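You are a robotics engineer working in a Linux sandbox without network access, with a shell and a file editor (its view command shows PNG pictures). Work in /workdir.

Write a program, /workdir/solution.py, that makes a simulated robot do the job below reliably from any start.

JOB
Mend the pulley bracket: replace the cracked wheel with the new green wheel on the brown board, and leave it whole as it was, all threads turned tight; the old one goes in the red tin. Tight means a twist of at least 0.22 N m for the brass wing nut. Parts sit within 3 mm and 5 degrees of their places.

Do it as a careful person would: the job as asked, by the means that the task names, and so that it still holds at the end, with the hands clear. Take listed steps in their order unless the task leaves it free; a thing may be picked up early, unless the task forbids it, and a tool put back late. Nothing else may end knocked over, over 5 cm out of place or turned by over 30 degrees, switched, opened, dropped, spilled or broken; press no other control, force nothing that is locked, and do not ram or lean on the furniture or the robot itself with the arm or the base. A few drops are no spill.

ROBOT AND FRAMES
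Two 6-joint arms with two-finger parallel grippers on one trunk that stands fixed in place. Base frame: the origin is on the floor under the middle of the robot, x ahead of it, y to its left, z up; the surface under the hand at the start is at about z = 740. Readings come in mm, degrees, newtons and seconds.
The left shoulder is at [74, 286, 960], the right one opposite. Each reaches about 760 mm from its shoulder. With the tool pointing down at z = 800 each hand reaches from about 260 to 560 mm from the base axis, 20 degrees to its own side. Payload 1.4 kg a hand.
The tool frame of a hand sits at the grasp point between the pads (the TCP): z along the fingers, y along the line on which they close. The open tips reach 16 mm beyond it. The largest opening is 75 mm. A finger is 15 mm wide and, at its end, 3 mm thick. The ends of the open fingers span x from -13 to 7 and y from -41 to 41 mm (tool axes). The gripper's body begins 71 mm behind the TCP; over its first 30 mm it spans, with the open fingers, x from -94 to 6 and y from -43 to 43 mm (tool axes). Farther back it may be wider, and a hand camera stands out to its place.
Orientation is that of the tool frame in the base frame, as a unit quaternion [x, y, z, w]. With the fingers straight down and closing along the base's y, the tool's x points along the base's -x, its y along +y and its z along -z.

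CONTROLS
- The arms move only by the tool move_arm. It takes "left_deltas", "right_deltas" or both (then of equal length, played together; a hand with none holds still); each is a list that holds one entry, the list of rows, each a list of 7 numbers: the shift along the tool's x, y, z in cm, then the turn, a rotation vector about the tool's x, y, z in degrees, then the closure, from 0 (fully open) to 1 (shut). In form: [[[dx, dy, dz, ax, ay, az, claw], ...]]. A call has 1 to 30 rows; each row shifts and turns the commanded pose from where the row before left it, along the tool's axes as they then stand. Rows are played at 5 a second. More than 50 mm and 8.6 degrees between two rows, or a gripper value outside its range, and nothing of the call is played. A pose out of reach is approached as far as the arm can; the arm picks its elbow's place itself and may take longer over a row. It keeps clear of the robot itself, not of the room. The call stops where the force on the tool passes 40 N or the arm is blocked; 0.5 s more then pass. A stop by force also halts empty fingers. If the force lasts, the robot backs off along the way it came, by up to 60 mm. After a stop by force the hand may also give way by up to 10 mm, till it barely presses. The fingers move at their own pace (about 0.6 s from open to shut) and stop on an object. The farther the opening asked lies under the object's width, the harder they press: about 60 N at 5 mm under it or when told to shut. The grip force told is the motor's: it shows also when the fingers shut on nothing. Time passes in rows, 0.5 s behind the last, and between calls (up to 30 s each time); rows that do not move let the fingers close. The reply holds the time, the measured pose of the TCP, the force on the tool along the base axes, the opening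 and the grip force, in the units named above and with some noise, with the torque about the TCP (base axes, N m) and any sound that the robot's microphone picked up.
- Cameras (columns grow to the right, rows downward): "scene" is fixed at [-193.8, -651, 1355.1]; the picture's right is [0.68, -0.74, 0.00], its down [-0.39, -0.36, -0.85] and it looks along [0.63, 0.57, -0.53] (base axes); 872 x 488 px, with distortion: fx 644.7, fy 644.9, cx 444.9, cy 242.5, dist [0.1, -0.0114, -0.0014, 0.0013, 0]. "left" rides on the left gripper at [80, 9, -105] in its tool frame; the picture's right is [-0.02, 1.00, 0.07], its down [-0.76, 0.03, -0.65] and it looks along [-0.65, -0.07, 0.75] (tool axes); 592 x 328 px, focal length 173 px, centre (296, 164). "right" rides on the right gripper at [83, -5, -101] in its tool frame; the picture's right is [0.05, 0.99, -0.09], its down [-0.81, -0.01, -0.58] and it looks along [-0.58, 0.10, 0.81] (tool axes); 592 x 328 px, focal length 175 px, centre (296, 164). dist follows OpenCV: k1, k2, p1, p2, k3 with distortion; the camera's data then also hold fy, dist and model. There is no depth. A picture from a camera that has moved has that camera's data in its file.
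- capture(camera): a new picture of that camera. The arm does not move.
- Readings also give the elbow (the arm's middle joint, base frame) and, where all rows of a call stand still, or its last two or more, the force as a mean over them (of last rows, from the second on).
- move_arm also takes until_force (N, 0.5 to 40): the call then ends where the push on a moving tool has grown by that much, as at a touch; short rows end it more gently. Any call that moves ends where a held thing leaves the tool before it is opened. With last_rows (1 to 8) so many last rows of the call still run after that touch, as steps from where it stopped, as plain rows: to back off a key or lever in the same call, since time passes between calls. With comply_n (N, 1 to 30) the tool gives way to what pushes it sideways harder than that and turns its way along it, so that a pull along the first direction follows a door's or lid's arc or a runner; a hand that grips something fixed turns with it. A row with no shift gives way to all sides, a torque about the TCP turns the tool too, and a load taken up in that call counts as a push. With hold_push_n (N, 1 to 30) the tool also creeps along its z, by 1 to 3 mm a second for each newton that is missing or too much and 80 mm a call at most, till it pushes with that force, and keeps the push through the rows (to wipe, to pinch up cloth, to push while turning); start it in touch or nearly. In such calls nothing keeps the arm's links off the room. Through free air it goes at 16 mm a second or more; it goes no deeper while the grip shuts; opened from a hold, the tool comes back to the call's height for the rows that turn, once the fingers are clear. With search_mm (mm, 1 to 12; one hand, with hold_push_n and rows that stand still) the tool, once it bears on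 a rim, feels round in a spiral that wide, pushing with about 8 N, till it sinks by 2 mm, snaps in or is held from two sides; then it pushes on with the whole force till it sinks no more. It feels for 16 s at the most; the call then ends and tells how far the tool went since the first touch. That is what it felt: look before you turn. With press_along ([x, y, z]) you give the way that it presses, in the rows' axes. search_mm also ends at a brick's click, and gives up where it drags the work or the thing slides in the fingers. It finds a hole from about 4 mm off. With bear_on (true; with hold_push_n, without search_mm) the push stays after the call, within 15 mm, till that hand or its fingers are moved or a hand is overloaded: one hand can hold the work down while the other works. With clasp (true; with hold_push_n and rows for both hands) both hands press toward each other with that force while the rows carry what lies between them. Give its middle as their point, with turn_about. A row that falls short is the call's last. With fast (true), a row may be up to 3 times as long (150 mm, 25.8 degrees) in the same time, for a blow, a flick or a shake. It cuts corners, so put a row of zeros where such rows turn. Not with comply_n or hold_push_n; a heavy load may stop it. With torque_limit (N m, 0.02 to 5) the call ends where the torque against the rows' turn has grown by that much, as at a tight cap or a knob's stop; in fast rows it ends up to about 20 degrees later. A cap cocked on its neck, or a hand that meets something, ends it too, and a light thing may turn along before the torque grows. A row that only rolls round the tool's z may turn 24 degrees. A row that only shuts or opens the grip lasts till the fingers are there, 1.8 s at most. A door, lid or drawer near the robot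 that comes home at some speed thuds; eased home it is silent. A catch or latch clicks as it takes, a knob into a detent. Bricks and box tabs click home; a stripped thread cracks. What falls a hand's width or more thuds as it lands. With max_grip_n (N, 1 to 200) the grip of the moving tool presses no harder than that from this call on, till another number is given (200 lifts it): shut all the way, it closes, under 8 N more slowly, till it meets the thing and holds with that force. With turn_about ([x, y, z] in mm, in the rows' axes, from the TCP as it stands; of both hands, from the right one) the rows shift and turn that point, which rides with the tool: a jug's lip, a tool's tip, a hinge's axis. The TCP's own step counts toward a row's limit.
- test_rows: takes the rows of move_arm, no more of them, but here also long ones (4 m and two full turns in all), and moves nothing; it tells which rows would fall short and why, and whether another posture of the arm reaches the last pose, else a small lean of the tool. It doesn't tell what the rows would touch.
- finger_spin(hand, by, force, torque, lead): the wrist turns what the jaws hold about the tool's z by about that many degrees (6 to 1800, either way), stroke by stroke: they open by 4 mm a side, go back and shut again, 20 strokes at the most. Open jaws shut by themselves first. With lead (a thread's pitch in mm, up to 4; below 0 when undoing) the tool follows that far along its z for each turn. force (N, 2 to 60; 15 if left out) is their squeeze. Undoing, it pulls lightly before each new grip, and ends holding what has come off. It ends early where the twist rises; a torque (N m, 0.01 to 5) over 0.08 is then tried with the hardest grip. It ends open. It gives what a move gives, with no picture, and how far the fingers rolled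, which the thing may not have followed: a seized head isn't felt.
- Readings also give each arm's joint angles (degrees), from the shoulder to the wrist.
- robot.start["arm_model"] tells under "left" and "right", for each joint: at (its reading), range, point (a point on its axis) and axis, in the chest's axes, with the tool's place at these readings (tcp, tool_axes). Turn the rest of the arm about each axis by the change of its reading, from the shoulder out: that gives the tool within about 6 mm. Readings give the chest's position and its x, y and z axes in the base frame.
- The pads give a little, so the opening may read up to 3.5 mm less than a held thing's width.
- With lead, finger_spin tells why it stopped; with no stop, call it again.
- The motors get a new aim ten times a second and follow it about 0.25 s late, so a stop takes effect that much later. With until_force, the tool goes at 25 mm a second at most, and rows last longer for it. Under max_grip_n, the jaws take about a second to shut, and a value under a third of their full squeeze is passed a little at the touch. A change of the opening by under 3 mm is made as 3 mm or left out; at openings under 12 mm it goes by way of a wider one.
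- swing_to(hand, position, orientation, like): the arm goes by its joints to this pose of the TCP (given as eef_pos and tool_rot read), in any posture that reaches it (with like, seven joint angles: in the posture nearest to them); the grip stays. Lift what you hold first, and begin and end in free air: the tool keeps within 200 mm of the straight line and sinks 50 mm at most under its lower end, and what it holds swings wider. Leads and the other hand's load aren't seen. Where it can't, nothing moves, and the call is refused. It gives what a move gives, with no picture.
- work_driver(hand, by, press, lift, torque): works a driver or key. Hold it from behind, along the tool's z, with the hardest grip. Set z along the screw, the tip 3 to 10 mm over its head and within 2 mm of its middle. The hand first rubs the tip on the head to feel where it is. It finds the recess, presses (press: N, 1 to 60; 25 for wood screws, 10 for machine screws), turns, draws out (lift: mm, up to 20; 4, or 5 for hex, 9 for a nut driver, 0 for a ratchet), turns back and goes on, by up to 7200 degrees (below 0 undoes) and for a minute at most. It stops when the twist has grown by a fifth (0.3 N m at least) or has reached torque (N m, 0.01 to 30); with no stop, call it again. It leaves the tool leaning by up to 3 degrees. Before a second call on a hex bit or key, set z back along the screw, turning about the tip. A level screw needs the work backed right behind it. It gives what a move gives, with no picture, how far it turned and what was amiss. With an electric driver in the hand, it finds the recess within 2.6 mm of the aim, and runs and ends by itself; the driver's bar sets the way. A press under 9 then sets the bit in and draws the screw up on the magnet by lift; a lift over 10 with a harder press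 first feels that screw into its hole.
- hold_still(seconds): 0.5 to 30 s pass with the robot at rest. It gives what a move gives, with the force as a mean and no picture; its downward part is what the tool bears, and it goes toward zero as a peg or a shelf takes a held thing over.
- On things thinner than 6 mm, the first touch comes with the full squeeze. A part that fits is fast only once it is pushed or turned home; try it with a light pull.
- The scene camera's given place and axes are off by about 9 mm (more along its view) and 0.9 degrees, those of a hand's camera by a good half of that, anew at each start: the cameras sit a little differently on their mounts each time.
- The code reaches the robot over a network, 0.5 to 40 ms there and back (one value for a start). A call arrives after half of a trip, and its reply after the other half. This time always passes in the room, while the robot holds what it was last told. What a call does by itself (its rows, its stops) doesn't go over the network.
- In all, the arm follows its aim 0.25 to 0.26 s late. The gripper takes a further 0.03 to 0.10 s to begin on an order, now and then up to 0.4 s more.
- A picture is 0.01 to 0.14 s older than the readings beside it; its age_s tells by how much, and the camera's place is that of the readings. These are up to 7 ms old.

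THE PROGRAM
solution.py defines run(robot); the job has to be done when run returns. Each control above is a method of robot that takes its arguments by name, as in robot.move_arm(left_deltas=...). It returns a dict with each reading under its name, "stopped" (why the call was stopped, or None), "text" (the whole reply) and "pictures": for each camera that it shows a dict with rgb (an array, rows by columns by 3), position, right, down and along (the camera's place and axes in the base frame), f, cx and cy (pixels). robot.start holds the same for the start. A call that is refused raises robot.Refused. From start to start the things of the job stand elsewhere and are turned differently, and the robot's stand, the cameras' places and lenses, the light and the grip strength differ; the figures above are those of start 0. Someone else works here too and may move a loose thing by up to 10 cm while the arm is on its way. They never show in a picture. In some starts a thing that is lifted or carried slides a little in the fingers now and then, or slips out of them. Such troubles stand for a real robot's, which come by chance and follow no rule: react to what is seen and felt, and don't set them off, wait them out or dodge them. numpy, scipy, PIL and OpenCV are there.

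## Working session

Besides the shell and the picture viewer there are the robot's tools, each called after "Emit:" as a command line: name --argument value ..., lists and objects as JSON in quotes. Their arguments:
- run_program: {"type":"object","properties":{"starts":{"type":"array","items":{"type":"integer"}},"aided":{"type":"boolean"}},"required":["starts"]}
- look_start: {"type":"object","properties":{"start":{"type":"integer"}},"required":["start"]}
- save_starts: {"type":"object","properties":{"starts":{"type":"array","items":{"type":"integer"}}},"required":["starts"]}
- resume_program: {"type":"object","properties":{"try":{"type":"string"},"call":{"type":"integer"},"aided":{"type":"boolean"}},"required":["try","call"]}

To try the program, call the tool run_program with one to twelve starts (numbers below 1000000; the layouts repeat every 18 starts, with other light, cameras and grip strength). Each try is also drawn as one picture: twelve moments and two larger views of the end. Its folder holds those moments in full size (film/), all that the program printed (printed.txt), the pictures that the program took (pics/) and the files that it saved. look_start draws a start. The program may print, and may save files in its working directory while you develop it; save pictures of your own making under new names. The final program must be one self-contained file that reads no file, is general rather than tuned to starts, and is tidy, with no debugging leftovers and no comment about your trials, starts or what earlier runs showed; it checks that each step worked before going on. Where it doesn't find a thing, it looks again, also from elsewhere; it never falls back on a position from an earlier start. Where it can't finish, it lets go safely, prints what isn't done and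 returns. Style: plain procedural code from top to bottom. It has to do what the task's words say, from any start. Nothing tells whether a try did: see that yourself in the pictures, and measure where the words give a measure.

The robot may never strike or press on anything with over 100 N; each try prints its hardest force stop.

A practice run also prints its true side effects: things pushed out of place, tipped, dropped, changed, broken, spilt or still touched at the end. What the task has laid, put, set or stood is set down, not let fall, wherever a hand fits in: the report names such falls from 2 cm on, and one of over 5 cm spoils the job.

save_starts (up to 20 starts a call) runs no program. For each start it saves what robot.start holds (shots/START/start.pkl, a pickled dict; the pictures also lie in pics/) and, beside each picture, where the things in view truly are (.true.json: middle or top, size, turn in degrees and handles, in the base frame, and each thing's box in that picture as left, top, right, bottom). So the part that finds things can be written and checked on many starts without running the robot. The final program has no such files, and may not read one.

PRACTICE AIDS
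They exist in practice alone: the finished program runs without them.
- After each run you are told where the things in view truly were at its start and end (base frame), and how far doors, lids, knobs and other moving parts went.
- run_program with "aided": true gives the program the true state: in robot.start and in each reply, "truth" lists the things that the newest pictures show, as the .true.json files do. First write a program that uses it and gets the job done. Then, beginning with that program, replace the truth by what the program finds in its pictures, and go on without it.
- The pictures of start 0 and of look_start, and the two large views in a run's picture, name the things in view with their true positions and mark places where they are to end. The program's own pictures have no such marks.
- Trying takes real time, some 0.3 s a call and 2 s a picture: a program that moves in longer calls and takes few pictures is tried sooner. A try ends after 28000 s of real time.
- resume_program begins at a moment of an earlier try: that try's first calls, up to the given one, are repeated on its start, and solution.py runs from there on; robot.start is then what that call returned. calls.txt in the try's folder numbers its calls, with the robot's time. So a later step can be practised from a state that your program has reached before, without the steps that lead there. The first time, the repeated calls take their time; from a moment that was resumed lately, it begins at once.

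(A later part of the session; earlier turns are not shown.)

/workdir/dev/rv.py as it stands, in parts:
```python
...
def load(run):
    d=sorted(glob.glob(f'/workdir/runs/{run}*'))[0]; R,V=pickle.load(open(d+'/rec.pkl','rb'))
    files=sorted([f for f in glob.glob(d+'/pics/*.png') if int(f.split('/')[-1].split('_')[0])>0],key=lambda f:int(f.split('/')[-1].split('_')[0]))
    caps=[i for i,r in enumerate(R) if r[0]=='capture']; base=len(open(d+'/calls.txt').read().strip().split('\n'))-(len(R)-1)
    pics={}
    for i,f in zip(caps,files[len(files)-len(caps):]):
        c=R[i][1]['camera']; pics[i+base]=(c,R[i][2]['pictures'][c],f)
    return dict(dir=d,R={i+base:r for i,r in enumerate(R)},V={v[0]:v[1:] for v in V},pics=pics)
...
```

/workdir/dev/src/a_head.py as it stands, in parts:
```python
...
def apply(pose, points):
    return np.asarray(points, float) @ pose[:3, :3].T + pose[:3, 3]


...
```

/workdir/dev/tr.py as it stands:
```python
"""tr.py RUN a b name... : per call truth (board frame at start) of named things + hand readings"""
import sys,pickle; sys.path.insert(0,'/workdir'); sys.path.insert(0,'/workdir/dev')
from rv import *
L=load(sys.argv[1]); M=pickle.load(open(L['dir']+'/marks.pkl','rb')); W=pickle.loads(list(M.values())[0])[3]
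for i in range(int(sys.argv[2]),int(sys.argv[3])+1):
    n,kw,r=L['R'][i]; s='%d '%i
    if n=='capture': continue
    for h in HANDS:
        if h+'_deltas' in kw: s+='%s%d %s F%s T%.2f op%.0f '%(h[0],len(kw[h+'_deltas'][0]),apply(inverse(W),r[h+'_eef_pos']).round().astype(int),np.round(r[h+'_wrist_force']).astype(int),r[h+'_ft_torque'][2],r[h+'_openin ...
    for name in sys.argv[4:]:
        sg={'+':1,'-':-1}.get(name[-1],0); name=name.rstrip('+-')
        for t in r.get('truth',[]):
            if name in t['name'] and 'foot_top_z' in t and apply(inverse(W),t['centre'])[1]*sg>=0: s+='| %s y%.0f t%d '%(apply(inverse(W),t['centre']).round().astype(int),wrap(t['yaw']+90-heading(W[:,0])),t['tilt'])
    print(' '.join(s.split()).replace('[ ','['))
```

```bash
cd /workdir && for s in 0 1 6 9 13 16 20 22 23 25 29 30; do dev/lg 017_start$s 200 | grep '\] hold \|pop' | sed "s/^[^]]*\]/$s/; s/ op .*//; s/>> heard: //" | tr '\n' ' '; echo; done; dev/lg 017_start1 200 | grep '\] pull ' | head -12; dev/lg 017_start22 200 | grep '\] pull ' | head -12; grep -h '\] pull ' runs/017*/log.txt | sed 's/.*array(\[//; s/\])\]//' | awk -F, '{print $3,$5}' | sort | uniq -c
```

```text
0 hold 36 at [-8.5 -9.7 25.5] dq [21.2 -0.6 0.1] F [6.1 -8.5 22.2] -0.01 0 pop 0 hold 30 at [-7.7 12.6 33] dq [11.4 -0.9 0.5] F [3.3 -0.3 21.7] 0.06 0 pop 
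1 hold 42 at [8.6 -22.9 38.3] dq [0 0 0] F [1.4 -0.7 5.1] 0.03 1 hold 30 at [-5.5 -11.1 28.1] dq [18.4 0 -0.5] F [2.8 -4.6 21.5] -0.03 1 pop 1 hold 42 at [-13.1 6.8 27.3] dq [20.1 0.4 -0.1] F [8.6 2.2 21.7] 0.01 1 pop 
6 hold 42 at [-7.7 -9.3 29.3] dq [16.5 0.7 -0.1] F [6.1 -1.6 19.3] -0.03 6 pop 6 hold 36 at [-7.2 9.6 25.4] dq [15 -0.4 0.4] F [1.4 0.8 23.2] 0.02 6 pop 
9 hold 24 at [-3.6 -11.2 33.5] dq [10.6 0.3 -0.3] F [1.1 1 22.7] -0.05 9 pop 9 hold 30 at [-4.2 9.9 31.2] dq [13.6 -0.1 0.1] F [3 1.9 21.7] 0.00 9 pop 
13 hold 30 at [-6 -10.4 30.1] dq [12.9 -0.3 -0.1] F [0.6 -0.2 22.5] 0.02 13 pop 13 hold 30 at [-5.4 8.8 31.5] dq [14.3 0.2 -0.3] F [3.5 1.3 21.7] -0.05 13 pop 
16 hold 36 at [-9.8 -6.4 27.9] dq [18.4 -0.5 0] F [3.3 -2.9 22.3] 0.02 16 pop 16 hold 30 at [-5 10.6 31.4] dq [13 0 0.1] F [2.7 1 23.4] -0.03 16 pop 
20 hold 30 at [-6.2 -11.4 30.9] dq [14.3 0 -0.2] F [1.5 -1 21.4] -0.01 20 pop 20 hold 30 at [-7.7 11.3 31.2] dq [13.4 -0.4 0.5] F [2.8 0.7 21.7] -0.03 20 pop 
22 hold 36 at [-7.6 -10.2 27.7] dq [16.6 0.1 -0.1] F [6.9 -4.4 21.9] 0.00 22 pop 22 hold 42 at [-13.8 7.7 24.7] dq [20.4 -0.2 0.1] F [10.2 6.4 22.7] 0.02 22 pop 
23 hold 30 at [-4.9 -9.6 31.3] dq [12 0.6 -0.4] F [1.2 0.4 22.2] 0.01 23 pop 23 hold 30 at [-5.6 11.2 30.2] dq [15.8 0.1 0] F [5.5 4.3 21.6] 0.03 23 pop 
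25 hold 36 at [-10.9 -7.9 26.8] dq [19.4 -0.9 0] F [5.3 -7 21.4] -0.03 25 pop 25 hold 42 at [-10.5 6.6 26] dq [20 0.5 -0.3] F [8.4 6 21.2] -0.02 25 pop 
29 hold 30 at [-5.1 -10.8 30.2] dq [13.7 0.2 -0.1] F [0.1 -1 22.1] 0.02 29 pop 29 hold 42 at [-9.8 3.5 28.4] dq [19.2 0.6 0.1] F [8.3 4.6 21.5] -0.06 29 pop 
30 hold 30 at [-6.1 -10.8 31.8] dq [11.7 -0.1 -0.2] F [3.2 -2.1 21.2] 0.01 30 pop 30 hold 42 at [-9.8 7.9 25.9] dq [20.6 0.2 0] F [10.3 7.3 20.7] 0.00 30 pop 
[58 63s] pull 3 [([-1.1, 0.3, 35, 0.4, 0])] at [-0.2 -155.3 67.2] dq [0.6 0 0.1] F [-1.1 0.1 -1.1] 0.03 op 14.00
[59 63s] pull 6 [([-1.1, 0.3, 35, 0.4, 0])] at [-0.1 -154.9 67.7] dq [0.8 -0.1 0] F [-4.2 -0.1 -9.5] 0.06 op 14.00
[60 64s] pull 9 [([-1.1, 0.3, 35, 0.4, 0])] at [-0.1 -154.8 67.9] dq [1.2 -0.1 0] F [-3.7 1 -10.9] 0.03 op 14.00
[61 65s] pull 12 [([-1.1, 0.3, 35, -0.6, 0])] at [0 -155.4 69.2] dq [1.5 -0.1 0] F [5.1 -0.8 -11] 0.01 op 14.00
[62 66s] pull 15 [([-1.1, 0.3, 35, -0.6, 0])] at [1.1 -155 79.4] dq [0.4 -0.2 0] F [1.7 -0.1 -1.8] 0.00 op 14.00
[94 104s] pull 3 [([-1.1, 0.3, 35, -0.6, 0])] at [0.4 154.9 66.1] dq [0.7 0 0] F [-6.2 3.7 -2.9] 0.01 op 14.10
[95 104s] pull 6 [([-1.1, 0.3, 35, 0.4, 0])] at [0 154.3 67.5] dq [1.1 0 0] F [3.9 -2.4 -7.1] -0.05 op 14.10
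[96 105s] pull 9 [([-1.1, 0.3, 35, 0.4, 0])] at [-0.1 154.3 67.7] dq [1.8 0 0] F [-4.1 3.9 -9.5] 0.00 op 14.10
[97 106s] pull 12 [([-1.1, 0.3, 35, 0.4, 0])] at [0.3 154.7 68.6] dq [2.2 0 0] F [1.8 -0.4 -8.9] -0.01 op 14.10
[98 107s] pull 15 [([-1.1, 0.3, 35, 0.4, 0])] at [0.5 154.3 79.4] dq [2.1 0.1 0.1] F [-1.5 -0.1 -1.6] 0.00 op 14.10
[37 41s] pull 3 [([-0.5, 0, 35, -0.2, 0])] at [-0.1 -154.6 66.6] dq [1.2 -0.2 0.1] F [3.1 1 -3.7] 0.02 op 13.90
[38 42s] pull 6 [([-0.5, 0, 35, -0.2, 0])] at [0.1 -154.9 67.1] dq [1.6 -0.2 0.1] F [0.3 1 -3.9] 0.00 op 13.90
[39 43s] pull 9 [([-0.5, 0, 35, -0.2, 0])] at [0.3 -154.7 67.5] dq [1.6 -0.1 0.1] F [-2.6 -1.2 -11.5] 0.06 op 13.90
[40 44s] pull 12 [([-0.5, 1, 35, -0.2, 0])] at [0.1 -154.9 68.1] dq [2.1 -0.2 0.1] F [-1.2 -0.9 -14.7] 0.06 op 13.90
[41 44s] pull 15 [([-0.5, 1, 35, -0.2, 0])] at [0.2 -154.7 79] dq [1 -0.2 0.1] F [-3.1 -0.8 -1.8] 0.03 op 13.90
[77 86s] pull 3 [([-0.5, 0, 35, -0.2, 0])] at [0.7 155 65.8] dq [0.2 0 0] F [-6.2 2.2 -6.4] -0.03 op 13.90
[78 87s] pull 6 [([-1.5, 0, 35, -0.2, 0])] at [0.3 155.1 66.5] dq [0.5 0 0] F [-6.1 3 -9.8] -0.02 op 13.90
[79 87s] pull 9 [([-1.5, 0, 35, -0.2, 0])] at [0.3 155.1 67.2] dq [0.7 -0.1 0] F [-4.9 1.5 -13] 0.00 op 13.90
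[80 88s] pull 12 [([-1.5, 0, 35, -0.2, 0])] at [0 155.4 75.3] dq [0.6 0.1 0] F [-0.8 0.9 -1.4] -0.02 op 13.90
      1  35.    0.  at [   0.  -155.1   66.2] dq [ 0.8 -0.2 -0.1] F [-3.9 -1.9 -4.3] 0.01 op 14.00
      1  35.    0.  at [   0.  -155.4   69.2] dq [ 1.5 -0.1  0. ] F [  5.1  -0.8 -11. ] 0.01 op 14.00
      1  35.    0.  at [   0.1 -154.7   66.2] dq [ 0.5 -0.  -0.1] F [-0.7  0.4 -3.8] 0.00 op 14.00
      1  35.    0.  at [   0.1 -154.9   67.1] dq [ 1.6 -0.2  0.1] F [ 0.3  1.  -3.9] 0.00 op 13.90
      1  35.    0.  at [   0.1 -154.9   67.2] dq [ 0.7 -0.3 -0.1] F [-1.8 -0.7 -3.5] -0.01 op 14.00
      1  35.    0.  at [   0.1 -154.9   68.1] dq [ 2.1 -0.2  0.1] F [ -1.2  -0.9 -14.7] 0.06 op 13.90
      1  35.    0.  at [   0.1 -155.    77.6] dq [ 0.2  0.2 -0.1] F [-1.9 -1.8 -1.4] 0.01 op 14.00
      1  35.    0.  at [   0.1 -155.1   67.6] dq [0.2 0.1 0.2] F [-3.5  1.6 -6.5] -0.03 op 14.10
      1  35.    0.  at [   0.2 -154.7   79. ] dq [ 1.  -0.2  0.1] F [-3.1 -0.8 -1.8] 0.03 op 13.90
      1  35.    0.  at [   0.2 -155.2   66.4] dq [0.6 0.2 0.2] F [-2.9 -2.1 -5.7] 0.03 op 14.00
      1  35.    0.  at [   0.3 -154.7   67.5] dq [ 1.6 -0.1  0.1] F [ -2.6  -1.2 -11.5] 0.06 op 13.90
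      1  35.    0.  at [   0.3 -154.7   67.7] dq [ 1.1 -0.2 -0.2] F [ -3.   -1.1 -15.6] 0.00 op 14.00
      1  35.    0.  at [   0.3 -154.7   74. ] dq [-0.1  0.1  0.1] F [ 0.4 -0.1 -1.4] 0.00 op 14.10
      1  35.    0.  at [   0.3 -155.1   67.3] dq [ 0.6 -0.2 -0.2] F [ -0.6  -0.7 -10.4] 0.02 op 14.00
      1  35.    0.  at [   0.3 -155.1   76.1] dq [ 0.1 -0.2 -0.2] F [-0.2  0.6 -0.7] -0.04 op 14.00
      1  35.    0.  at [   0.3 -155.3   73.5] dq [0.5 0.2 0.1] F [-1.9 -0.8 -1.2] -0.02 op 14.00
      1  35.    0.  at [   0.3 -155.4   66.8] dq [1.2 0.1 0.1] F [  0.1   1.  -10.5] -0.01 op 14.00
      1  35.    0.  at [   0.4 -154.7   71.5] dq [-0.2  0.1  0.1] F [-0.5  0.5 -0.3] 0.00 op 14.10
      1  35.    0.  at [   0.4 -154.8   66.6] dq [ 0.4 -0.  -0.3] F [ 0.3  2.4 -1.9] 0.00 op 14.10
      1  35.    0.  at [   0.4 -155.1   66.9] dq [ 1.2 -0.2 -0.1] F [-6.  -3.1 -8.9] 0.02 op 14.00
      1  35.    0.  at [   0.5 -154.8   67.6] dq [ 0.2 -0.1 -0.1] F [ 3.9  0.1 -5.1] 0.04 op 14.00
      1  35.    0.  at [   0.5 -155.5   66.5] dq [1.2 0.  0.2] F [-2.5 -0.3 -4. ] -0.01 op 14.10
      1  35.    0.  at [   0.6 -154.8   68. ] dq [ 0.5 -0.1 -0.1] F [ 1.6 -0.3 -6.8] 0.01 op 14.00
      1  35.    0.  at [   0.6 -154.8   77.2] dq [0.  0.1 0. ] F [-2.9  0.5 -0.8] 0.00 op 14.10
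      1  35.    0.  at [   0.6 -155.    68.9] dq [ 0.8 -0.1 -0.1] F [ -0.5   0.9 -12.8] 0.05 op 14.00
      1  35.    0.  at [   0.8 -154.9   67.6] dq [ 0.9 -0.1 -0.3] F [ -3.   -2.3 -11.7] 0.03 op 14.10
      1  35.    0.  at [   0.8 -155.2   67.7] dq [1.4 0.2 0.1] F [ -2.   -1.1 -16.1] -0.01 op 14.00
      1  35.    0.  at [   0.8 -155.4   66.5] dq [ 0.3 -0.3 -0.1] F [-2.4  1.  -5.7] 0.01 op 14.00
      1  35.    0.  at [   0.8 -155.4   66.8] dq [1.1 0.2 0.1] F [ -5.4  -1.1 -11.3] 0.04 op 14.00
      1  35.    0.  at [   1.  -154.6   68. ] dq [ 0.4 -0.2 -0.4] F [ -3.6  -2.3 -11.5] 0.01 op 14.10
      1  35.    0.  at [   1.  -155.    67.9] dq [1.7 0.1 0.2] F [ -6.5  -2.6 -12.5] 0.00 op 14.10
      1  35.    0.  at [   1.  -155.1   67.4] dq [1.4 0.  0.2] F [ -6.6  -1.5 -11.1] -0.02 op 14.10
      1  35.    0.  at [   1.1 -154.8   67.6] dq [ 0.7 -0.2 -0.3] F [ 7.4  7.9 -3.6] -0.03 op 14.10
      1  35.    0.  at [   1.1 -155.    79.4] dq [ 0.4 -0.2 -0. ] F [ 1.7 -0.1 -1.8] 0.00 op 14.00
      1  35.    0.  at [   1.1 -155.2   66.9] dq [ 0.1 -0.3 -0.1] F [-2.4 -1.3 -7.4] 0.00 op 14.10
      1  35.    0.  at [   1.1 -156.    76.9] dq [-0.4 -0.2 -0.1] F [ 0.7 -0.2 -1.4] -0.02 op 14.10
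      1  35.    0.  at [   1.2 -154.6   76.5] dq [ 1.1 -0.1 -0.1] F [-0.3  0.4 -1.4] 0.01 op 14.00
      1  35.    0.  at [   1.2 -155.4   74.1] dq [-0.3 -0.3 -0. ] F [-0.1  1.4 -1.6] -0.01 op 14.10
      1  35.    0.  at [   1.6 -155.3   71.5] dq [-0.4 -0.3 -0.1] F [-1.7 -0.8 -1.2] 0.02 op 14.10
      1  35.    0.  at [   1.8 -153.9   81.3] dq [ 0.4 -0.  -0.4] F [5.5 4.8 1.1] -0.04 op 14.10
      1  35.    0.  at [   1.8 -155.1   76.9] dq [1.2 0.1 0.2] F [-0.1 -0.4 -0.5] 0.00 op 14.10
      1  35.    0.  at [   2.1 -154.8   78. ] dq [-0.1 -0.1 -0.1] F [ 0.5  0.  -0.5] 0.05 op 14.00
      1  35.    0.  at [  -0.  -154.5   68. ] dq [ 1.  -0.1 -0.1] F [ -5.5  -1.  -12. ] 0.05 op 14.00
      1  35.    0.  at [  -0.1 -154.    74.3] dq [ 0.3 -0.2 -0.1] F [-2.4 -0.5 -1.2] 0.01 op 14.00
      1  35.    0.  at [  -0.1 -154.6   66.6] dq [ 1.2 -0.2  0.1] F [ 3.1  1.  -3.7] 0.02 op 13.90
      1  35.    0.  at [  -0.1 -154.8   67.9] dq [ 1.2 -0.1  0. ] F [ -3.7   1.  -10.9] 0.03 op 14.00
      1  35.    0.  at [  -0.1 -154.9   67.7] dq [ 0.8 -0.1  0. ] F [-4.2 -0.1 -9.5] 0.06 op 14.00
      1  35.    0.  at [  -0.1 -155.9   76.7] dq [0.1 0.2 0.1] F [ 0.2  1.1 -1.7] -0.03 op 14.00
      1  35.    0.  at [  -0.2 -154.8   78.1] dq [ 0.2 -0.2 -0.1] F [-0.1  0.6 -1.4] 0.02 op 14.00
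      1  35.    0.  at [  -0.2 -155.    67.8] dq [ 1.4 -0.1 -0.2] F [ -6.2  -2.8 -13.1] 0.00 op 14.00
      1  35.    0.  at [  -0.2 -155.3   67.2] dq [ 0.6 -0.   0.1] F [-1.1  0.1 -1.1] 0.03 op 14.00
      1  35.    0.  at [  0.  154.3  67.5] dq [1.1 0.  0. ] F [ 3.9 -2.4 -7.1] -0.05 op 14.10
      1  35.    0.  at [  0.  155.2  66.8] dq [ 1.1 -0.2 -0.1] F [ -3.3   0.1 -13.7] 0.02 op 14.10
      1  35.    0.  at [  0.  155.2  67.3] dq [ 0.3  0.2 -0. ] F [-3.   0.5 -4.2] -0.01 op 14.10
      1  35.    0.  at [  0.1 154.7  67.7] dq [0.7 0.2 0. ] F [-5.5  1.2 -7.1] 0.02 op 14.10
      1  35.    0.  at [  0.1 155.6  68.7] dq [ 1.3  0.2 -0.1] F [-6.5  4.6 -9.7] 0.03 op 14.10
      1  35.    0.  at [  0.1 155.7  71.4] dq [ 0.1 -0.1 -0. ] F [ 0.2 -0.7 -2.1] 0.02 op 14.00
      1  35.    0.  at [  0.2 154.5  67.7] dq [ 1.6 -0.2 -0. ] F [ -1.5  -0.1 -18. ] 0.01 op 14.10
      1  35.    0.  at [  0.2 154.7  75.8] dq [0.7 0.2 0.3] F [-2.3  1.4 -1.6] 0.00 op 14.00
      1  35.    0.  at [  0.2 155.   66.1] dq [ 0.2 -0.1  0. ] F [ 2.7 -0.7 -6.8] -0.02 op 14.10
      1  35.    0.  at [  0.2 155.4  66. ] dq [1.1 0.3 0.2] F [ 1.1 -0.3 -0.3] 0.02 op 14.00
      1  35.    0.  at [  0.3 154.7  68.6] dq [ 2.2  0.  -0. ] F [ 1.8 -0.4 -8.9] -0.01 op 14.10
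      1  35.    0.  at [  0.3 155.1  66.5] dq [ 0.5 -0.  -0. ] F [-6.1  3.  -9.8] -0.02 op 13.90
      1  35.    0.  at [  0.3 155.1  67.2] dq [ 0.7 -0.1 -0. ] F [ -4.9   1.5 -13. ] 0.00 op 13.90
      1  35.    0.  at [  0.4 154.9  66.1] dq [ 0.7  0.  -0. ] F [-6.2  3.7 -2.9] 0.01 op 14.10
      1  35.    0.  at [  0.4 155.1  66.4] dq [ 0.7 -0.2 -0.1] F [ 0.1 -0.9 -7.6] -0.02 op 14.10
      1  35.    0.  at [  0.5 154.3  79.4] dq [2.1 0.1 0.1] F [-1.5 -0.1 -1.6] 0.00 op 14.10
      1  35.    0.  at [  0.5 154.8  68.3] dq [1.1 0.3 0.1] F [-1.5  0.9 -7.2] -0.05 op 14.00
      1  35.    0.  at [  0.5 155.   67.8] dq [ 1.5 -0.2 -0.1] F [ 0.5  0.8 -5.1] -0.01 op 14.00
      1  35.    0.  at [  0.5 155.6  66.7] dq [1.5 0.3 0.2] F [ 0.5  0.1 -6. ] -0.02 op 14.00
      1  35.    0.  at [  0.5 155.8  69.3] dq [ 1.8  0.2 -0.1] F [ -3.3   2.7 -10.8] -0.02 op 14.10
      1  35.    0.  at [  0.5 155.9  75.4] dq [ 0.3 -0.1 -0.2] F [ 2.1  0.1 -1.5] -0.01 op 14.10
      1  35.    0.  at [  0.6 155.1  67.4] dq [0.5 0.3 0.1] F [-1.7  0.6 -2.9] 0.01 op 14.00
      1  35.    0.  at [  0.6 155.6  72.8] dq [ 0.1  0.1 -0.2] F [-0.3  0.  -0.9] 0.00 op 14.00
      1  35.    0.  at [  0.7 154.7  67.5] dq [ 0.9 -0.2 -0.1] F [ 1.7  0.1 -2.5] 0.05 op 14.00
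      1  35.    0.  at [  0.7 154.8  75.8] dq [ 1.1 -0.2 -0.1] F [-0.4  0.4  0.1] 0.01 op 14.00
      1  35.    0.  at [  0.7 155.   65.8] dq [0.2 0.  0. ] F [-6.2  2.2 -6.4] -0.03 op 13.90
      1  35.    0.  at [  0.7 155.7  67.5] dq [1.9 0.3 0.2] F [-2.7  1.4 -9.6] 0.00 op 14.00
      1  35.    0.  at [  0.8 154.7  75. ] dq [-0.1  0.4  0.2] F [ 0.1  0.7 -1.5] -0.03 op 14.00
      1  35.    0.  at [  0.8 155.2  66.8] dq [1.4 0.2 0.2] F [-4.7  2.3 -7.2] -0.02 op 14.00
      1  35.    0.  at [  0.8 155.2  67.6] dq [1.6 0.2 0.2] F [ -5.5   3.3 -11.7] 0.00 op 14.00
      1  35.    0.  at [  0.9 155.3  67.1] dq [ 0.7  0.  -0.2] F [ 1.4 -0.7 -6.5] -0.01 op 14.10
      1  35.    0.  at [  0.9 155.7  66.6] dq [0.9 0.2 0.1] F [ 1.3 -1.4  0.8] -0.01 op 14.00
      1  35.    0.  at [  1.1 154.7  68.7] dq [ 1.8 -0.2 -0.1] F [  2.2  -1.2 -10.1] -0.02 op 14.00
      1  35.    0.  at [  1.1 155.5  71.7] dq [ 0.4  0.  -0.1] F [ 1.1 -0.1 -1.4] -0.02 op 14.10
      1  35.    0.  at [  1.2 154.9  78.2] dq [ 1.3  0.2 -0.1] F [-0.4  0.1 -0.8] -0.03 op 14.10
      1  35.    0.  at [ -0.  154.9  76.5] dq [-0.   0.2  0.1] F [ 2.1 -0.8 -1.6] 0.01 op 14.10
      1  35.    0.  at [ -0.  155.   75.5] dq [ 0.2  0.1 -0.1] F [-1.  -0.8 -1.5] -0.01 op 14.00
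      1  35.    0.  at [ -0.  155.4  75.3] dq [ 0.6  0.1 -0. ] F [-0.8  0.9 -1.4] -0.02 op 13.90
      1  35.    0.  at [ -0.  155.8  75.4] dq [-0.1 -0.1 -0. ] F [ 0.8 -0.8 -0.2] 0.03 op 14.00
      1  35.    0.  at [ -0.1 154.3  67.7] dq [1.8 0.  0. ] F [-4.1  3.9 -9.5] 0.00 op 14.10
      1  35.    0.  at [ -0.1 154.7  73.4] dq [-0.   0.2  0.1] F [-2.1  0.4 -1.2] 0.01 op 14.10
      1  35.    0.  at [ -0.2 155.6  65. ] dq [ 0.7 -0.   0.2] F [-4.4  2.4 -7.2] 0.03 op 14.00
      1  35.    0.  at [ -0.2 155.6  67.7] dq [ 0.9  0.2 -0.1] F [-2.   1.6 -4.3] -0.01 op 14.10
      1  35.    0.  at [ -0.2 156.1  73.9] dq [1.6 0.3 0.1] F [ 3.  -0.6 -1.1] -0.04 op 14.00
      1  35.    0.  at [ -0.3 155.2  79. ] dq [-0.  -0.2 -0.1] F [-0.4  1.  -1. ] -0.02 op 14.10
      1  35.    0.  at [ -0.3 155.7  65.5] dq [ 0.6 -0.1 -0.2] F [ -6.5   4.2 -11.6] -0.02 op 14.00
      1  35.    0.  at [ -0.5 155.6  64.6] dq [ 0.  -0.1  0. ] F [ 1.2 -0.8 -2.2] -0.02 op 14.00
      1  35.    0.  at [ -0.5 156.6  80. ] dq [1.2 0.3 0.1] F [-2.8  0.5 -1.3] 0.02 op 14.00
      1  35.    0.  at [ -0.8 155.5  64.8] dq [ 0.1  0.1 -0.1] F [-2.8  1.4 -3.8] -0.01 op 14.00
```

```bash
cd /workdir && dev/lg 017_start6 150 | awk -F'[[ ]' '$2>=173 && $2<=192' | grep -v ' look '; dev/lg 017_start6 170 | awk '/===== put the keeper/{p=1} /===== tighten the right/{p=0} p' | grep -v ' look ' | head -34;  grep -h '\] see ' runs/017*/log.txt | awk '{k=($4=="bar"||$4=="tin")?$4:$5; v=($4=="bar"||$4=="tin")?$5:$6; if($4=="cracked")k="old"; a[k]=a[k]" "v} END{for(k in a) print k a[k]}' | python3 -c "
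import sys,numpy as np
for l in sys.stdin:
    k,*v=l.split(); print(k,len(v),np.percentile(np.array(v,float),[0,2,5,10,25,50]))"
```

```text
[173 308s] lay left nut [-119.9 135.4 14] y-109 t0 err [0 -0.6 0] 9 T0
[175 310s] push l 12.6>11.8 F-1.1
[176 310s] push l 10.6>10.1 F-0.4
[177 311s] push l 8.6>9.3 F12.9
[181 314s] see left nut 0.52 22 [-118.5 133.7 0] y-107 t0 err [-0.1 0.1 0] 11 T0
[181 314s] !!TROUBLE the left nut is not seen where it was set down
[185 319s] spot left nut [2.4 2.4 2.4 2.4] 0.92 32 [-118.6 133.8 0] y62 t0 err [-0.2 0.2 0] 0 T0
[187 322s] see left nut 0.76 33 [-118.4 133.8 0] y62 t0 err [0 0.2 0] 0 T0
[189 323s] see left nut 0.73 39 [-118.5 133.7 0] y62 t0 err [-0.1 0.1 0] 0 T0
[191 324s] grip left nut 14.90 0.81 [-117.8 134.4 0] y62 t0 err [0.4 -0.1 -1] 0 T1 [-0.5 0.1 -10.7]
[299 427s] ===== put the keeper bar back
[302 430s] see bar 0.99 285 [-66.3 -1 0] y0 t0 err [0.2 -0.6 0] 0 T0
[302 430s] see bar 0.91 173 [-66.3 -1.1 0] y0 t0 err [0.2 -0.7 0] 0 T0
[306 432s] see bar 0.98 265 [-66 -1.3 0] y0 t0 err [0.5 -0.9 0] 0 T0
[306 432s] see bar 0.88 108 [-66.7 -1.6 0] y0 t0 err [-0.2 -1.2 0] 0 T0
[308 434s] grip bar 21.60 0.95 [-66.9 -1.3 0.1] y0 t0 err [-0.2 0.1 0.1] -1 T0 [-0.4 -131.5 -8.8]
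[309 434s] grip bar 21.60 0.84 [-67.1 -1.3 0] y0 t0 err [-0.4 0.1 0] 0 T0 [0.1 130.7 -9]
[311 437s] load bar 0.97 135 0.98 [-0.2 0 1.1 -0.4 0.2 -0.1] [-1.5 2.6 73.8] y0 t1 err [0.6 0.1 -1.2] 1 T0
[312 437s] load bar 0.88 72 0.91 [0.1 0 -0.8 -0.4 0 0] [-1.5 2.5 75.7] y0 t1 err [0.5 -0.1 0.7] 0 T0
[317 440s] load bar 0.99 136 1.00 [-0.4 -0.1 1 -0.4 0.2 -0.2] [0.8 0 67.2] y0 t0 err [1.3 -0.1 -0.8] 0 T1
[318 440s] load bar 0.94 76 0.96 [0.1 0 -0.2 -0.1 0.1 0] [0.5 0.3 67.7] y0 t0 err [1 0.2 -0.3] 0 T1
[322 444s] push l 72.6>73.7 F0.8 r 72.5>73.4 F0.3
[323 444s] push l 69.7>71.7 F2.1 r 69.6>72.4 F4.2
[324 445s] push l 66.8>68.3 F1.0 r 66.7>71.7 F9.1
[325 446s] push l 64.0>66.4 F2.2
[326 446s] push l 61.1>62.9 F1.8
[327 447s] push l 58.2>60.1 F2.3
[328 448s] push l 55.3>58.3 F2.3
[329 449s] push l 52.5>55.4 F1.0
[330 449s] push l 49.6>52.3 F3.0
[331 450s] push l 46.7>50.1 F3.2
[332 451s] push l 43.8>47.7 F2.8
[333 452s] push l 41.0>44.5 F4.2
[334 452s] push l 38.1>41.1 F3.5
[335 453s] push l 35.2>37.6 F3.7
[336 454s] push l 32.3>36.2 F7.8
[336 454s] thread bar 0 0 [27.2 60.2] [-1.7 -1.3 28.1] y0 t0 err [-0.2 -1.7 -16.9] 0 T7
[339 456s] load bar 0.65 91 1.00 [-0.5 -0.1 1.8 -0.9 0.2 -0.2] [-1.5 1.3 74.6] y0 t0 err [0.8 -0.3 -2.4] 1 T1
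[340 456s] load bar 0.71 57 0.85 [-0.1 -0.1 -1.2 -0.7 0 0.1] [-1.5 1.1 77.5] y0 t0 err [0.8 -0.5 0.5] 0 T1
[345 460s] load bar 0.99 158 0.99 [-0.1 -0.1 0.8 -0.4 0.3 0] [-0.2 0.7 66.7] y0 t0 err [0.1 -0.4 -0.3] 0 T0
[346 460s] load bar 0.88 72 0.88 [-0.2 0 -0.1 -0.2 0.1 0.1] [0.3 1 66.9] y0 t0 err [0.6 -0.1 -0.1] 0 T0
[350 463s] push l 72.9>74.8 F0.9 r 72.5>73.5 F0.0
[351 464s] push l 70.0>70.5 F1.8 r 69.6>70.9 F0.5
[352 465s] push l 67.2>68.2 F2.1 r 66.7>67.9 F-1.3
tin 19 [0.43   0.4444 0.466  0.478  0.53   0.59  ]
cap 48 [0.48   0.5082 0.577  0.659  0.7775 0.83  ]
wheel 22 [0.56   0.5684 0.5825 0.631  0.7575 0.95  ]
nut 61 [0.    0.112 0.56  0.58  0.69  0.79 ]
old 108 [0.27   0.3528 0.4035 0.45   0.48   0.53  ]
bar 44 [0.88   0.88   0.8815 0.893  0.93   0.96  ]
```

```bash
cd /workdir && cat > dev/sl.py <<'E'
"""sl.py RUNGLOB : changes of a held thing's place in the tool frame between calls"""
import sys,glob,pickle,numpy as np
from scipy.spatial.transform import Rotation as Ro
np.set_printoptions(precision=1,suppress=True)
for d in sorted(glob.glob('/workdir/runs/'+sys.argv[1]+'*')):
    R,_=pickle.load(open(d+'/rec.pkl','rb')); last={}
    for i,(n,kw,r) in enumerate(R):
        if 'left_eef_pos' not in r or n=='capture': continue
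        if 'left the' in r['text'] or 'thud' in r['text']: print(d.split('/')[-1],i,[l for l in r['text'].split('\n') if 'left the' in l or 'thud' in l])
        for h in ('left','right'):
            p=np.array(r[h+'_eef_pos']); T=[t for t in r.get('truth',[]) if 'foot_top_z' in t and any(k in t['name'] for k in('nut','cap','wheel','bar'))]
            w=r[h+'_opening']; kind='wheel' if w>45 else 'bar' if w>19 else 'x'
            T=[t for t in T if (kind in t['name'] or kind=='x' and t['name'][-3:] in('nut','cap'))]
            if r[h+'_grip_force']<5 or w<10 or not T:
                if last.get(h) and h+'_deltas' in kw and kw[h+'_deltas'][0][-1][6]==1 and T is not None and w<10: print(d.split('/')[-1],i,h,'LOST',last[h][0],w)
                last[h]=None; continue
            t=min(T,key=lambda t:np.linalg.norm(t['centre']-p)); o=Ro.from_quat(r[h+'_tool_rot']).inv().apply(t['centre']-p)
            if last.get(h) and last[h][0]==t['name'] and (abs(o[2]-last[h][1][2])>(3.2 if kind!='bar' else 6) or abs(w-last[h][2])>0.7) and abs(r[h+'_ft_torque'][2])<0.15: print(d.split('/')[-1],i,h,t['name'],o-last[h][1],'op',last[h][2],w,'F',r[h+'_grip_force'],r[h+'_wrist_force'][2],'tilt',t['tilt'])
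            last[h]=(t['name'],o,w)
E
python3 dev/sl.py 01[67] | head -40
```

```text
016_start1 157 left brass wing nut [-1.5 -2.5  4.5] op 14.9 14.9 F 34.7 -0.7 tilt 0
016_start1 158 left brass wing nut [-0.5 -0.7 -6.2] op 14.9 14.9 F 35.3 1.1 tilt 1
016_start10 346 right keeper bar [186.   48.8 -50.5] op 39.0 39.0 F 57.3 0.3 tilt 0
016_start10 588 right keeper bar [ 8.  12.2 -2.2] op 37.8 25.0 F 56.7 -1.1 tilt 0
016_start10 592 right LOST keeper bar 3.1
016_start14 82 left thread cap [-0.9 -0.7 -3.5] op 14.1 14.1 F 38.4 -0.6 tilt 1
016_start14 578 ['stopped in row 1 (right hand): the held thing left the tool; the commanded pose is now the measured one']
016_start14 578 right keeper bar [ 6.4 11.4 -0.2] op 37.6 24.9 F 52.3 1.1 tilt 0
016_start14 581 right LOST keeper bar 2.9
016_start8 438 left keeper bar [-53.6   4.9  14.7] op 38.8 38.8 F 51.6 0.5 tilt 0
016_start8 536 left thread cap [2.1 0.  4.2] op 14.0 14.0 F 39.4 10.1 tilt 7
017_start0 81 left thread cap [ 4.7  0.8 -5.2] op 14.1 14.1 F 34.3 0.2 tilt 0
017_start0 161 left brass wing nut [ 0.5  1.8 -3.5] op 14.8 14.8 F 36.7 0.7 tilt 1
017_start0 386 left brass wing nut [-5.2 -1.6  4.1] op 14.8 14.8 F 36.8 -0.5 tilt 1
017_start1 240 left cracked wheel [-0.5  4.7 -5.9] op 50.7 50.7 F 34.7 0.4 tilt 0
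017_start13 159 left brass wing nut [-2.7  1.   3.2] op 14.8 14.8 F 37.5 -0.5 tilt 0
017_start13 160 left brass wing nut [ 1.2 -0.1 -4.1] op 14.8 14.8 F 36.8 0.8 tilt 1
017_start13 206 left cracked wheel [ 0.1  5.9 -4.8] op 51.1 51.1 F 36.6 0.5 tilt 1
017_start13 208 left cracked wheel [1.3 0.2 4.3] op 51.1 51.1 F 36.1 -1.5 tilt 18
017_start13 220 left cracked wheel [-0.8  3.1 -4.8] op 51.1 51.1 F 36.1 1.1 tilt 0
017_start13 222 left cracked wheel [1.1 0.3 3.5] op 51.1 51.1 F 36.2 -1.5 tilt 18
017_start13 224 left cracked wheel [-2.  -1.2 -3.2] op 51.1 51.1 F 36.3 -0.1 tilt 0
017_start13 226 left cracked wheel [0.8 0.1 3.4] op 51.1 51.1 F 36.2 -1.1 tilt 18
017_start13 433 left brass wing nut [1.  1.  4.6] op 14.8 14.8 F 37.3 0.7 tilt 1
017_start23 205 left cracked wheel [ 2.5  9.4 -6.5] op 50.2 50.2 F 40.0 0.6 tilt 0
017_start25 207 left cracked wheel [ -9.8 -13.3   7.3] op 49.5 49.4 F 38.1 -0.1 tilt 3
017_start30 211 left cracked wheel [-1.9  6.9 -5. ] op 50.6 50.6 F 40.5 0.7 tilt 1
017_start6 337 left keeper bar [ 2.3  0.6 14.7] op 21.6 21.6 F 39.8 -2.6 tilt 1
017_start6 337 right keeper bar [ -6.7   0.2 -10.7] op 21.6 21.6 F 40.1 1.8 tilt 1
```

```bash
cd /workdir && python3 dev/tr.py 016_start8 286 296 nut- keeper cap-; cat dev/fake.py | head -150; cat dev/ed.py
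```

```text
286 l2 [-1 132 42] F[0 0 0] T0.00 op36 r2 [-4 -125 43] F[-2 -1 0] T-0.01 op36 | [-121 -137 10] y129 t0 | [-1 1 27] y0 t0 | [-121 -194 8] y28 t0
287 l4 [-2 132 107] F[-1 0 -1] T0.00 op36 r4 [-4 -126 108] F[-1 0 1] T-0.03 op36 | [-121 -137 10] y129 t0 | [-1 1 27] y0 t0 | [-121 -194 8] y28 t0
288 l6 [-83 221 122] F[2 0 0] T-0.03 op36 r6 [-82 -215 124] F[2 1 -1] T0.02 op36 | [-121 -137 10] y129 t0 | [-1 1 27] y0 t0 | [-121 -194 8] y28 t0
289 r9 [-126 -129 52] F[-1 -1 1] T-0.02 op28 | [-80 -81 10] y126 t0 | [-1 1 27] y0 t0 | [-121 -194 8] y28 t0
291 r4 [-125 -131 108] F[1 0 -1] T0.03 op28 | [-80 -81 10] y126 t0 | [-1 1 27] y0 t0 | [-121 -194 8] y28 t0
292 r4 [-153 -180 137] F[2 2 0] T0.05 op28 | [-80 -81 10] y126 t0 | [-1 1 27] y0 t0 | [-121 -194 8] y28 t0
294 r6 [-156 -51 136] F[-2 -2 0] T0.01 op28 | [-80 -81 10] y126 t0 | [-1 1 27] y0 t0 | [-121 -194 8] y28 t0
296 r9 [-88 -73 50] F[-1 0 0] T-0.02 op28 | [-80 -81 10] y126 t0 | [-1 1 27] y0 t0 | [-121 -194 8] y28 t0
"""crude offline stand-in: python3 dev/fake.py START [event...]; writes tmp/fake/START/log.txt.  events: drop:NAME:K[:side] move:NAME slide:NAME"""
import sys,os,json,pickle; sys.path.insert(0,'/workdir'); os.environ['OMP_NUM_THREADS']=os.environ['OPENBLAS_NUM_THREADS']='1'
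import solution as S
from solution import *
cv2.setNumThreads(1)
COL={'cap':(25,25,28),'nut':(200,140,35),'bar':(200,200,212),'wheel':(50,140,95),'tin':(200,65,60)}
def layout(s):
    T=[]
    for c in ('scene','left','right'):
        J=json.load(open(f'/workdir/shots/{s}/pics/000_{c}.true.json')); T+=J if isinstance(J,list) else J['things']
    g=lambda n:[t for t in T if t['name']==n and 'foot_top_z' in t]
    b=g('keeper bar')[0]; W=upright(*b['centre'][:2],b['centre'][2]-27,wrap(b['yaw']+90,180)); iw=inverse(W)
    t=g('red tin')[0]; w=min((apply(iw,t['centre']) for t in g('green wheel')),key=lambda c:c[1])
    return W,upright(*apply(iw,t['centre'])[:2],0,t['yaw']-heading(W[:,0])),frame(turn('y',14*(74<w[0]<90)),w-[0,0,8])
class Fake:
    class Refused(Exception): pass
    def __init__(s,n,events):
        s.rng=np.random.default_rng(n); s.s0=pickle.load(open(f'/workdir/shots/{n%18}/start.pkl','rb')); s.W,tin,new=layout(n%18); s.t=0; s.ev=[e.split(':') for e in events]; s.warn=set()
        s.P={'bar':['bar',shift(0,0,BAR_SEAT)],'tin':['tin',tin],'new':['wheel',new]}
        for y in AXLES: s.P['old' if y==-33 else 'w%d'%y]=['wheel',shift(0,y,6)]
        s.H={}; s.thread={}; s.stuck={}
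        for h in HANDS:
            s.P[h+'cap']=['cap',shift(0,SIDE[h]*155,CAP_SEAT)]; s.P[h+'nut']=['nut',shift(0,SIDE[h]*155,NUT_SEAT)]; s.thread[h]=0.; s.stuck[h+'cap']=True
            T=frame(Rotation.from_quat(s.s0[h+'_tool_rot']).as_matrix(),s.s0[h+'_eef_pos'])
            s.H[h]=dict(cmd=T,dz=0,op=75.,load=None,tq=0,off=np.r_[0,0,0,s.rng.uniform(-3.5,3.5,3)],mount=inverse(T@shift(*PINCH))@camera_pose(s.s0['pictures'][h]))
        s.start=s.reply()
    def true(s,h): A=s.H[h]; return shift(z=A['dz'])@inverse(s.W)@forward(h,joints_for(h,A['cmd']@shift(*PINCH))+A['off'])
    def say(s,*a):
        if a[:2] not in s.warn: s.warn.add(a[:2]); S.note('!!FAKE',*a)
    def reply(s,stop=None):
        r={'stopped':stop,'text':'heard: snap' if s.__dict__.pop('snap',0) else 'time_s','time_s':s.t,'pictures':{}}
        for h,A in s.H.items():
            r.update({h+'_eef_pos':(A['cmd'][:3,3]+[0,0,A['dz']]).round(1),h+'_tool_rot':Rotation.from_matrix(A['cmd'][:3,:3]).as_quat().round(3),h+'_opening':A['op'],h+'_wrist_force':[0,0,round(3.2*A['dz']+s.rng.normal(0,.5),1)],h+'_ft_torque':[0,0,round(A['tq'],2)]})
        nm=lambda n,k:{'old':'cracked wheel'}.get(n,{'wheel':'green wheel','cap':'thread cap','nut':'brass wing nut','bar':'keeper bar','tin':'red tin'}[k])
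        r['truth']=[dict(name=nm(n,k),centre=apply(s.W@p,[0,0,{'cap':8.5,'nut':10,'bar':4,'wheel':8,'tin':15}[k]]),yaw=heading((s.W@p)[:,0])-90*(k!='tin'),tilt=tilt(p),foot_top_z=0) for n,(k,p) in s.P.items()]
        return r
    def support(s,n,k,p):
        x,y=p[:2,3]; on=abs(x)<3
        if k=='wheel': return 6 if on and abs(y)<110 else 4 if length(p[:2,3]-s.P['tin'][1][:2,3])<25 else floor_at(p[:3,3])
        return {'bar':BAR_SEAT,'nut':THREAD_TOP,'cap':CAP_SEAT}[k] if on else 0
    def row(s,h,row):
        A=s.H[h]; before=s.true(h); A['cmd']=A['cmd']@frame(turn_by(row[3:6]),np.array(row[:3])*10); A['dz']=0; T=s.true(h); want=75*(1-row[6])
        q=joints_for(h,A['cmd']@shift(*PINCH))
        for j in range(6):
            if not (16 if j==2 else JOINT_LOW[j]-1)<q[j]<JOINT_HIGH[j]+1: s.say('reach '+h,j,q.round(0),T[:3,3].round(0))
        if A['load'] and want>A['op']: A['load']=None
        if not A['load']:
            for n,(k,p) in s.P.items():
                d=apply(inverse(p),T[:3,3])
                if k!='tin' and want<GRASPS[k][1]<A['op'] and abs(d[0])<6 and abs(d[1])<(170 if k=='bar' else 6) and 0<d[2]<16: A.update(load=n,grip=inverse(T)@p,op=GRASPS[k][1]-1)
        nut=s.P[h+'nut']; onstud=length(nut[1][:2,3]-[0,SIDE[h]*155])<3 and nut[1][2,3]<40; da=0
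        if not A['load']:
            A['op']=want; A['tq']=0
            if abs(T[0,3])<45 and want<5 and abs(T[1,3])<140 and s.P['bar'][1][2,3]>20: A['dz']=max(0,40.5-T[2,3])
            if onstud and length(T[:2,3]-nut[1][:2,3])<6 and T[2,3]<nut[1][2,3]+26:
                o=wrap(heading(T[:,1])-heading(nut[1][:,0]),180); o0=wrap(heading(before[:,1])-heading(nut[1][:,0]),180)
                if before[2,3]>=nut[1][2,3]+26 and abs(o)>50: s.say('fork on wing',int(s.t),o)
                da=o-np.clip(o,-55,45)
        else:
            n=A['load']; k,p=s.P[n]; new=T@A['grip']
            if k=='nut' and onstud and s.thread[h]<2160:
                A['dz']=p[2,3]-new[2,3]; da=wrap(heading(T[:,1])-heading(before[:,1]))
            else:
                A['dz']=max(0,s.support(n,k,new)-new[2,3])
                if s.stuck.get(n):
                    A['dz']=CAP_SEAT-new[2,3]
                    if A['dz']<-6: s.stuck[n]=False; A['dz']=0
                elif k=='cap' and new[2,3]>40 and A['dz']>4: s.stuck[n]=True; s.snap=1
                s.P[n][1]=s.true(h)@A['grip']
                for e in list(s.ev):
                    if e[1]==n and e[0] in('drop','slide') and length(T[:2,3]-before[:2,3])>5:
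                        e[2]=int(e[2])-1
                        if e[2]<=0:
                            s.ev.remove(e); s.say(e[0],n)
                            if e[0]=='slide': A['grip']=shift(1.5,0,2.5)@A['grip']; break
                            for B in s.H.values():
                                if B['load']==n: B['load']=None; B['op']=0
                            s.P[n][1]=upright(min(new[0,3],-60),new[1,3]+10,0,s.rng.uniform(-1,1)*(5 if k=='bar' else 180))
                            if len(e)>3: s.P[n][1]=s.P[n][1]@frame(turn('y',float(e[3])),(0,0,float(e[4])))
                            return 'the held thing left the tool'
        if da:
            s.thread[h]=min(s.thread[h]+da,2160); A['tq']=max(-s.thread[h],0)*.03
            if s.thread[h]<-8 and not A['load']: s.say('fork hit seat',h); da+=-8-s.thread[h]; s.thread[h]=-8
            nut[1]=upright(0,SIDE[h]*155,NUT_SEAT+s.thread[h]/288,heading(nut[1][:,0])+da)
        for e in list(s.ev):
            if e[0]=='move' and length(T[:3,3]-s.P[e[1]][1][:3,3])<70: s.ev.remove(e); s.P[e[1]][1]=shift(float(e[2]),float(e[3]))@s.P[e[1]][1]; s.P[e[1]][1][2,3]=floor_at(s.P[e[1]][1][:3,3]); s.say('moved',e[1])
    def move_arm(s,fast=False,torque_limit=None,**kw):
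        D={h:kw[h+'_deltas'][0] for h in HANDS if h+'_deltas' in kw}; n=len(list(D.values())[0]); assert all(len(d)==n for d in D.values()) and 0<n<=30
        for d in D.values():
            for r in d:
                if length(r[:3])>5*(1+2*fast) or length(r[3:6])>8.6*(1+2*fast) or not 0<=r[6]<=1: raise s.Refused('row '+str(r))
        s.t+=.5
        for i in range(n):
            s.t+=.2
            for h,d in D.items():
                stop=s.row(h,d[i])
                if stop or torque_limit and s.H[h]['tq']>torque_limit: return s.reply(stop or 'torque')
        return s.reply()
    def hold_still(s,seconds): s.t+=seconds; return s.reply()
    def capture(s,camera):
        A=s.H[camera]; p0=s.s0['pictures'][camera]; C=inverse(s.true(camera)@A['mount']); K=2; v={'f':p0['f']*K,'centre':np.array([296,164])*K-.5}
        B=[(b,C,(165,115,85) if i==0 else (215,160,115) if b['corners'][:,2].max()==5.7 else (160,165,175)) for i,b in enumerate(SHAPES['bracket'])]
        B+=[(b,C@p@shift(z=.02*(i>0)),(225,205,180) if n=='old' and not i else (60,60,60) if i and k!='nut' else COL[k]) for n,(k,p) in s.P.items() for i,b in enumerate(SHAPES[k])]
        B+=[(solid((np.vstack([FINGER,[7.5,0,-45]])+[0,A['op']/2,0])*[1,q,1]-PINCH,False),inverse(A['mount']),(35,35,35)) for q in (-1,1)][:0]
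        im=np.full((328*K,592*K,3),(185,160,135),'u1'); Z=np.zeros(im.shape[:2],'f4')
        for b,T,col in B:
            eye=np.r_[inverse(T)[:3,3],1]
            for pl in b['planes'][b['planes']@eye>0]:
                Q=apply(T,b['corners'][np.abs(b['corners']@pl[:3]+pl[3])<5e-3]); f,k=Q[Q[:,2]>10],Q[Q[:,2]<=10]
                if len(f)==0 or len(Q)<3: continue
                Q=np.vstack([f]+[a+(c-a)*(10-a[2])/(c[2]-a[2]) for a in f for c in k]); u=project(v,Q)
                x0,y0=np.maximum(u.min(0).astype(int),0); x1,y1=np.minimum(u.max(0).astype(int)+2,[592*K,328*K])
                if x1<=x0 or y1<=y0: continue
                xs,ys=np.arange(x0,x1,dtype='f4')[None],np.arange(y0,y1,dtype='f4')[:,None]; H=cv2.convexHull(u.astype('f4'))[:,0]; m=np.ones((y1-y0,x1-x0),bool)
                if len(H)<3: continue
                for a,c in zip(H,np.roll(H,-1,0)): m&=(c[0]-a[0])*(ys-a[1])>=(c[1]-a[1])*(xs-a[0])
                n=T[:3,:3]@pl[:3]; w=(n[0]*(xs-v['centre'][0])/v['f']+n[1]*(ys-v['centre'][1])/v['f']+n[2])/(n@Q[0])*(.7 if col==COL['tin'] else 1)*(.5 if b is SHAPES['bracket'][0] else 1)
                m&=w>Z[y0:y1,x0:x1]; Z[y0:y1,x0:x1][m]=w[m]; im[y0:y1,x0:x1][m]=np.array(col)*(.72+.28*abs((inverse(C)[:3,:3]@n)[2]))
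        for q in (-1,1): cv2.fillPoly(im,[(project(v,apply(inverse(A['mount']),(np.vstack([FINGER,[-60,20,-70],[-60,0,-70]])+[0,A['op']/2,0])*[1,q,1]-PINCH))*16).astype('i4')],(35,35,35),shift=4)
        im=cv2.GaussianBlur(cv2.resize(im,(592,328),interpolation=cv2.INTER_AREA),(0,0),.5); cv2.imwrite('last.png',im[...,::-1])
        G=shift(z=A['dz'])@A['cmd']@shift(*PINCH)@A['mount']
        return {'text':'taken','pictures':{camera:dict(rgb=im,position=G[:3,3],right=G[:3,0],down=G[:3,1],along=G[:3,2],f=p0['f'],cx=296,cy=164)}}
if __name__=='__main__':
    n=int(sys.argv[1]); d=f'/workdir/tmp/fake/{n}'; os.makedirs(d,exist_ok=True); os.chdir(d); F=Fake(n,sys.argv[2:]); S.run(F)
    L=open('log.txt').read().split('\n')
    print(n,'t %.0f'%F.t,[l for l in L if '] =====' in l][-1],'thread',[int(t) for t in F.thread.values()],'caps',list(F.stuck.values()),*['\n   '+l[:150] for l in L if '!!' in l])
import re,glob
def _f(key,rx=False):
    fs=[f for f in sorted(glob.glob('/workdir/dev/src/*.py')) if (re.search(key,open(f).read(),re.M) if rx else key in open(f).read())]; assert len(fs)==1,(key,fs); return fs[0]
def sub(a,b,f=None):
    f=f or _f(a); s=open(f).read(); assert s.count(a)==1,(f,a,s.count(a)); open(f,'w').write(s.replace(a,b))
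def fn(new,name=None):
    name=name or re.search(r'def (\w+)',new).group(1); f=_f(r'^def %s\('%name,True)
    s=open(f).read(); m=re.search(r'^def %s\(.*?(?=^\n\n(?:def |# ---|[A-Z_]+ =)|\Z)'%name,s,re.S|re.M)
    open(f,'w').write(s[:m.start()]+new.strip('\n')+'\n'+s[m.end():] if new.strip() else s[:m.start()]+s[m.end():].lstrip('\n'))
```

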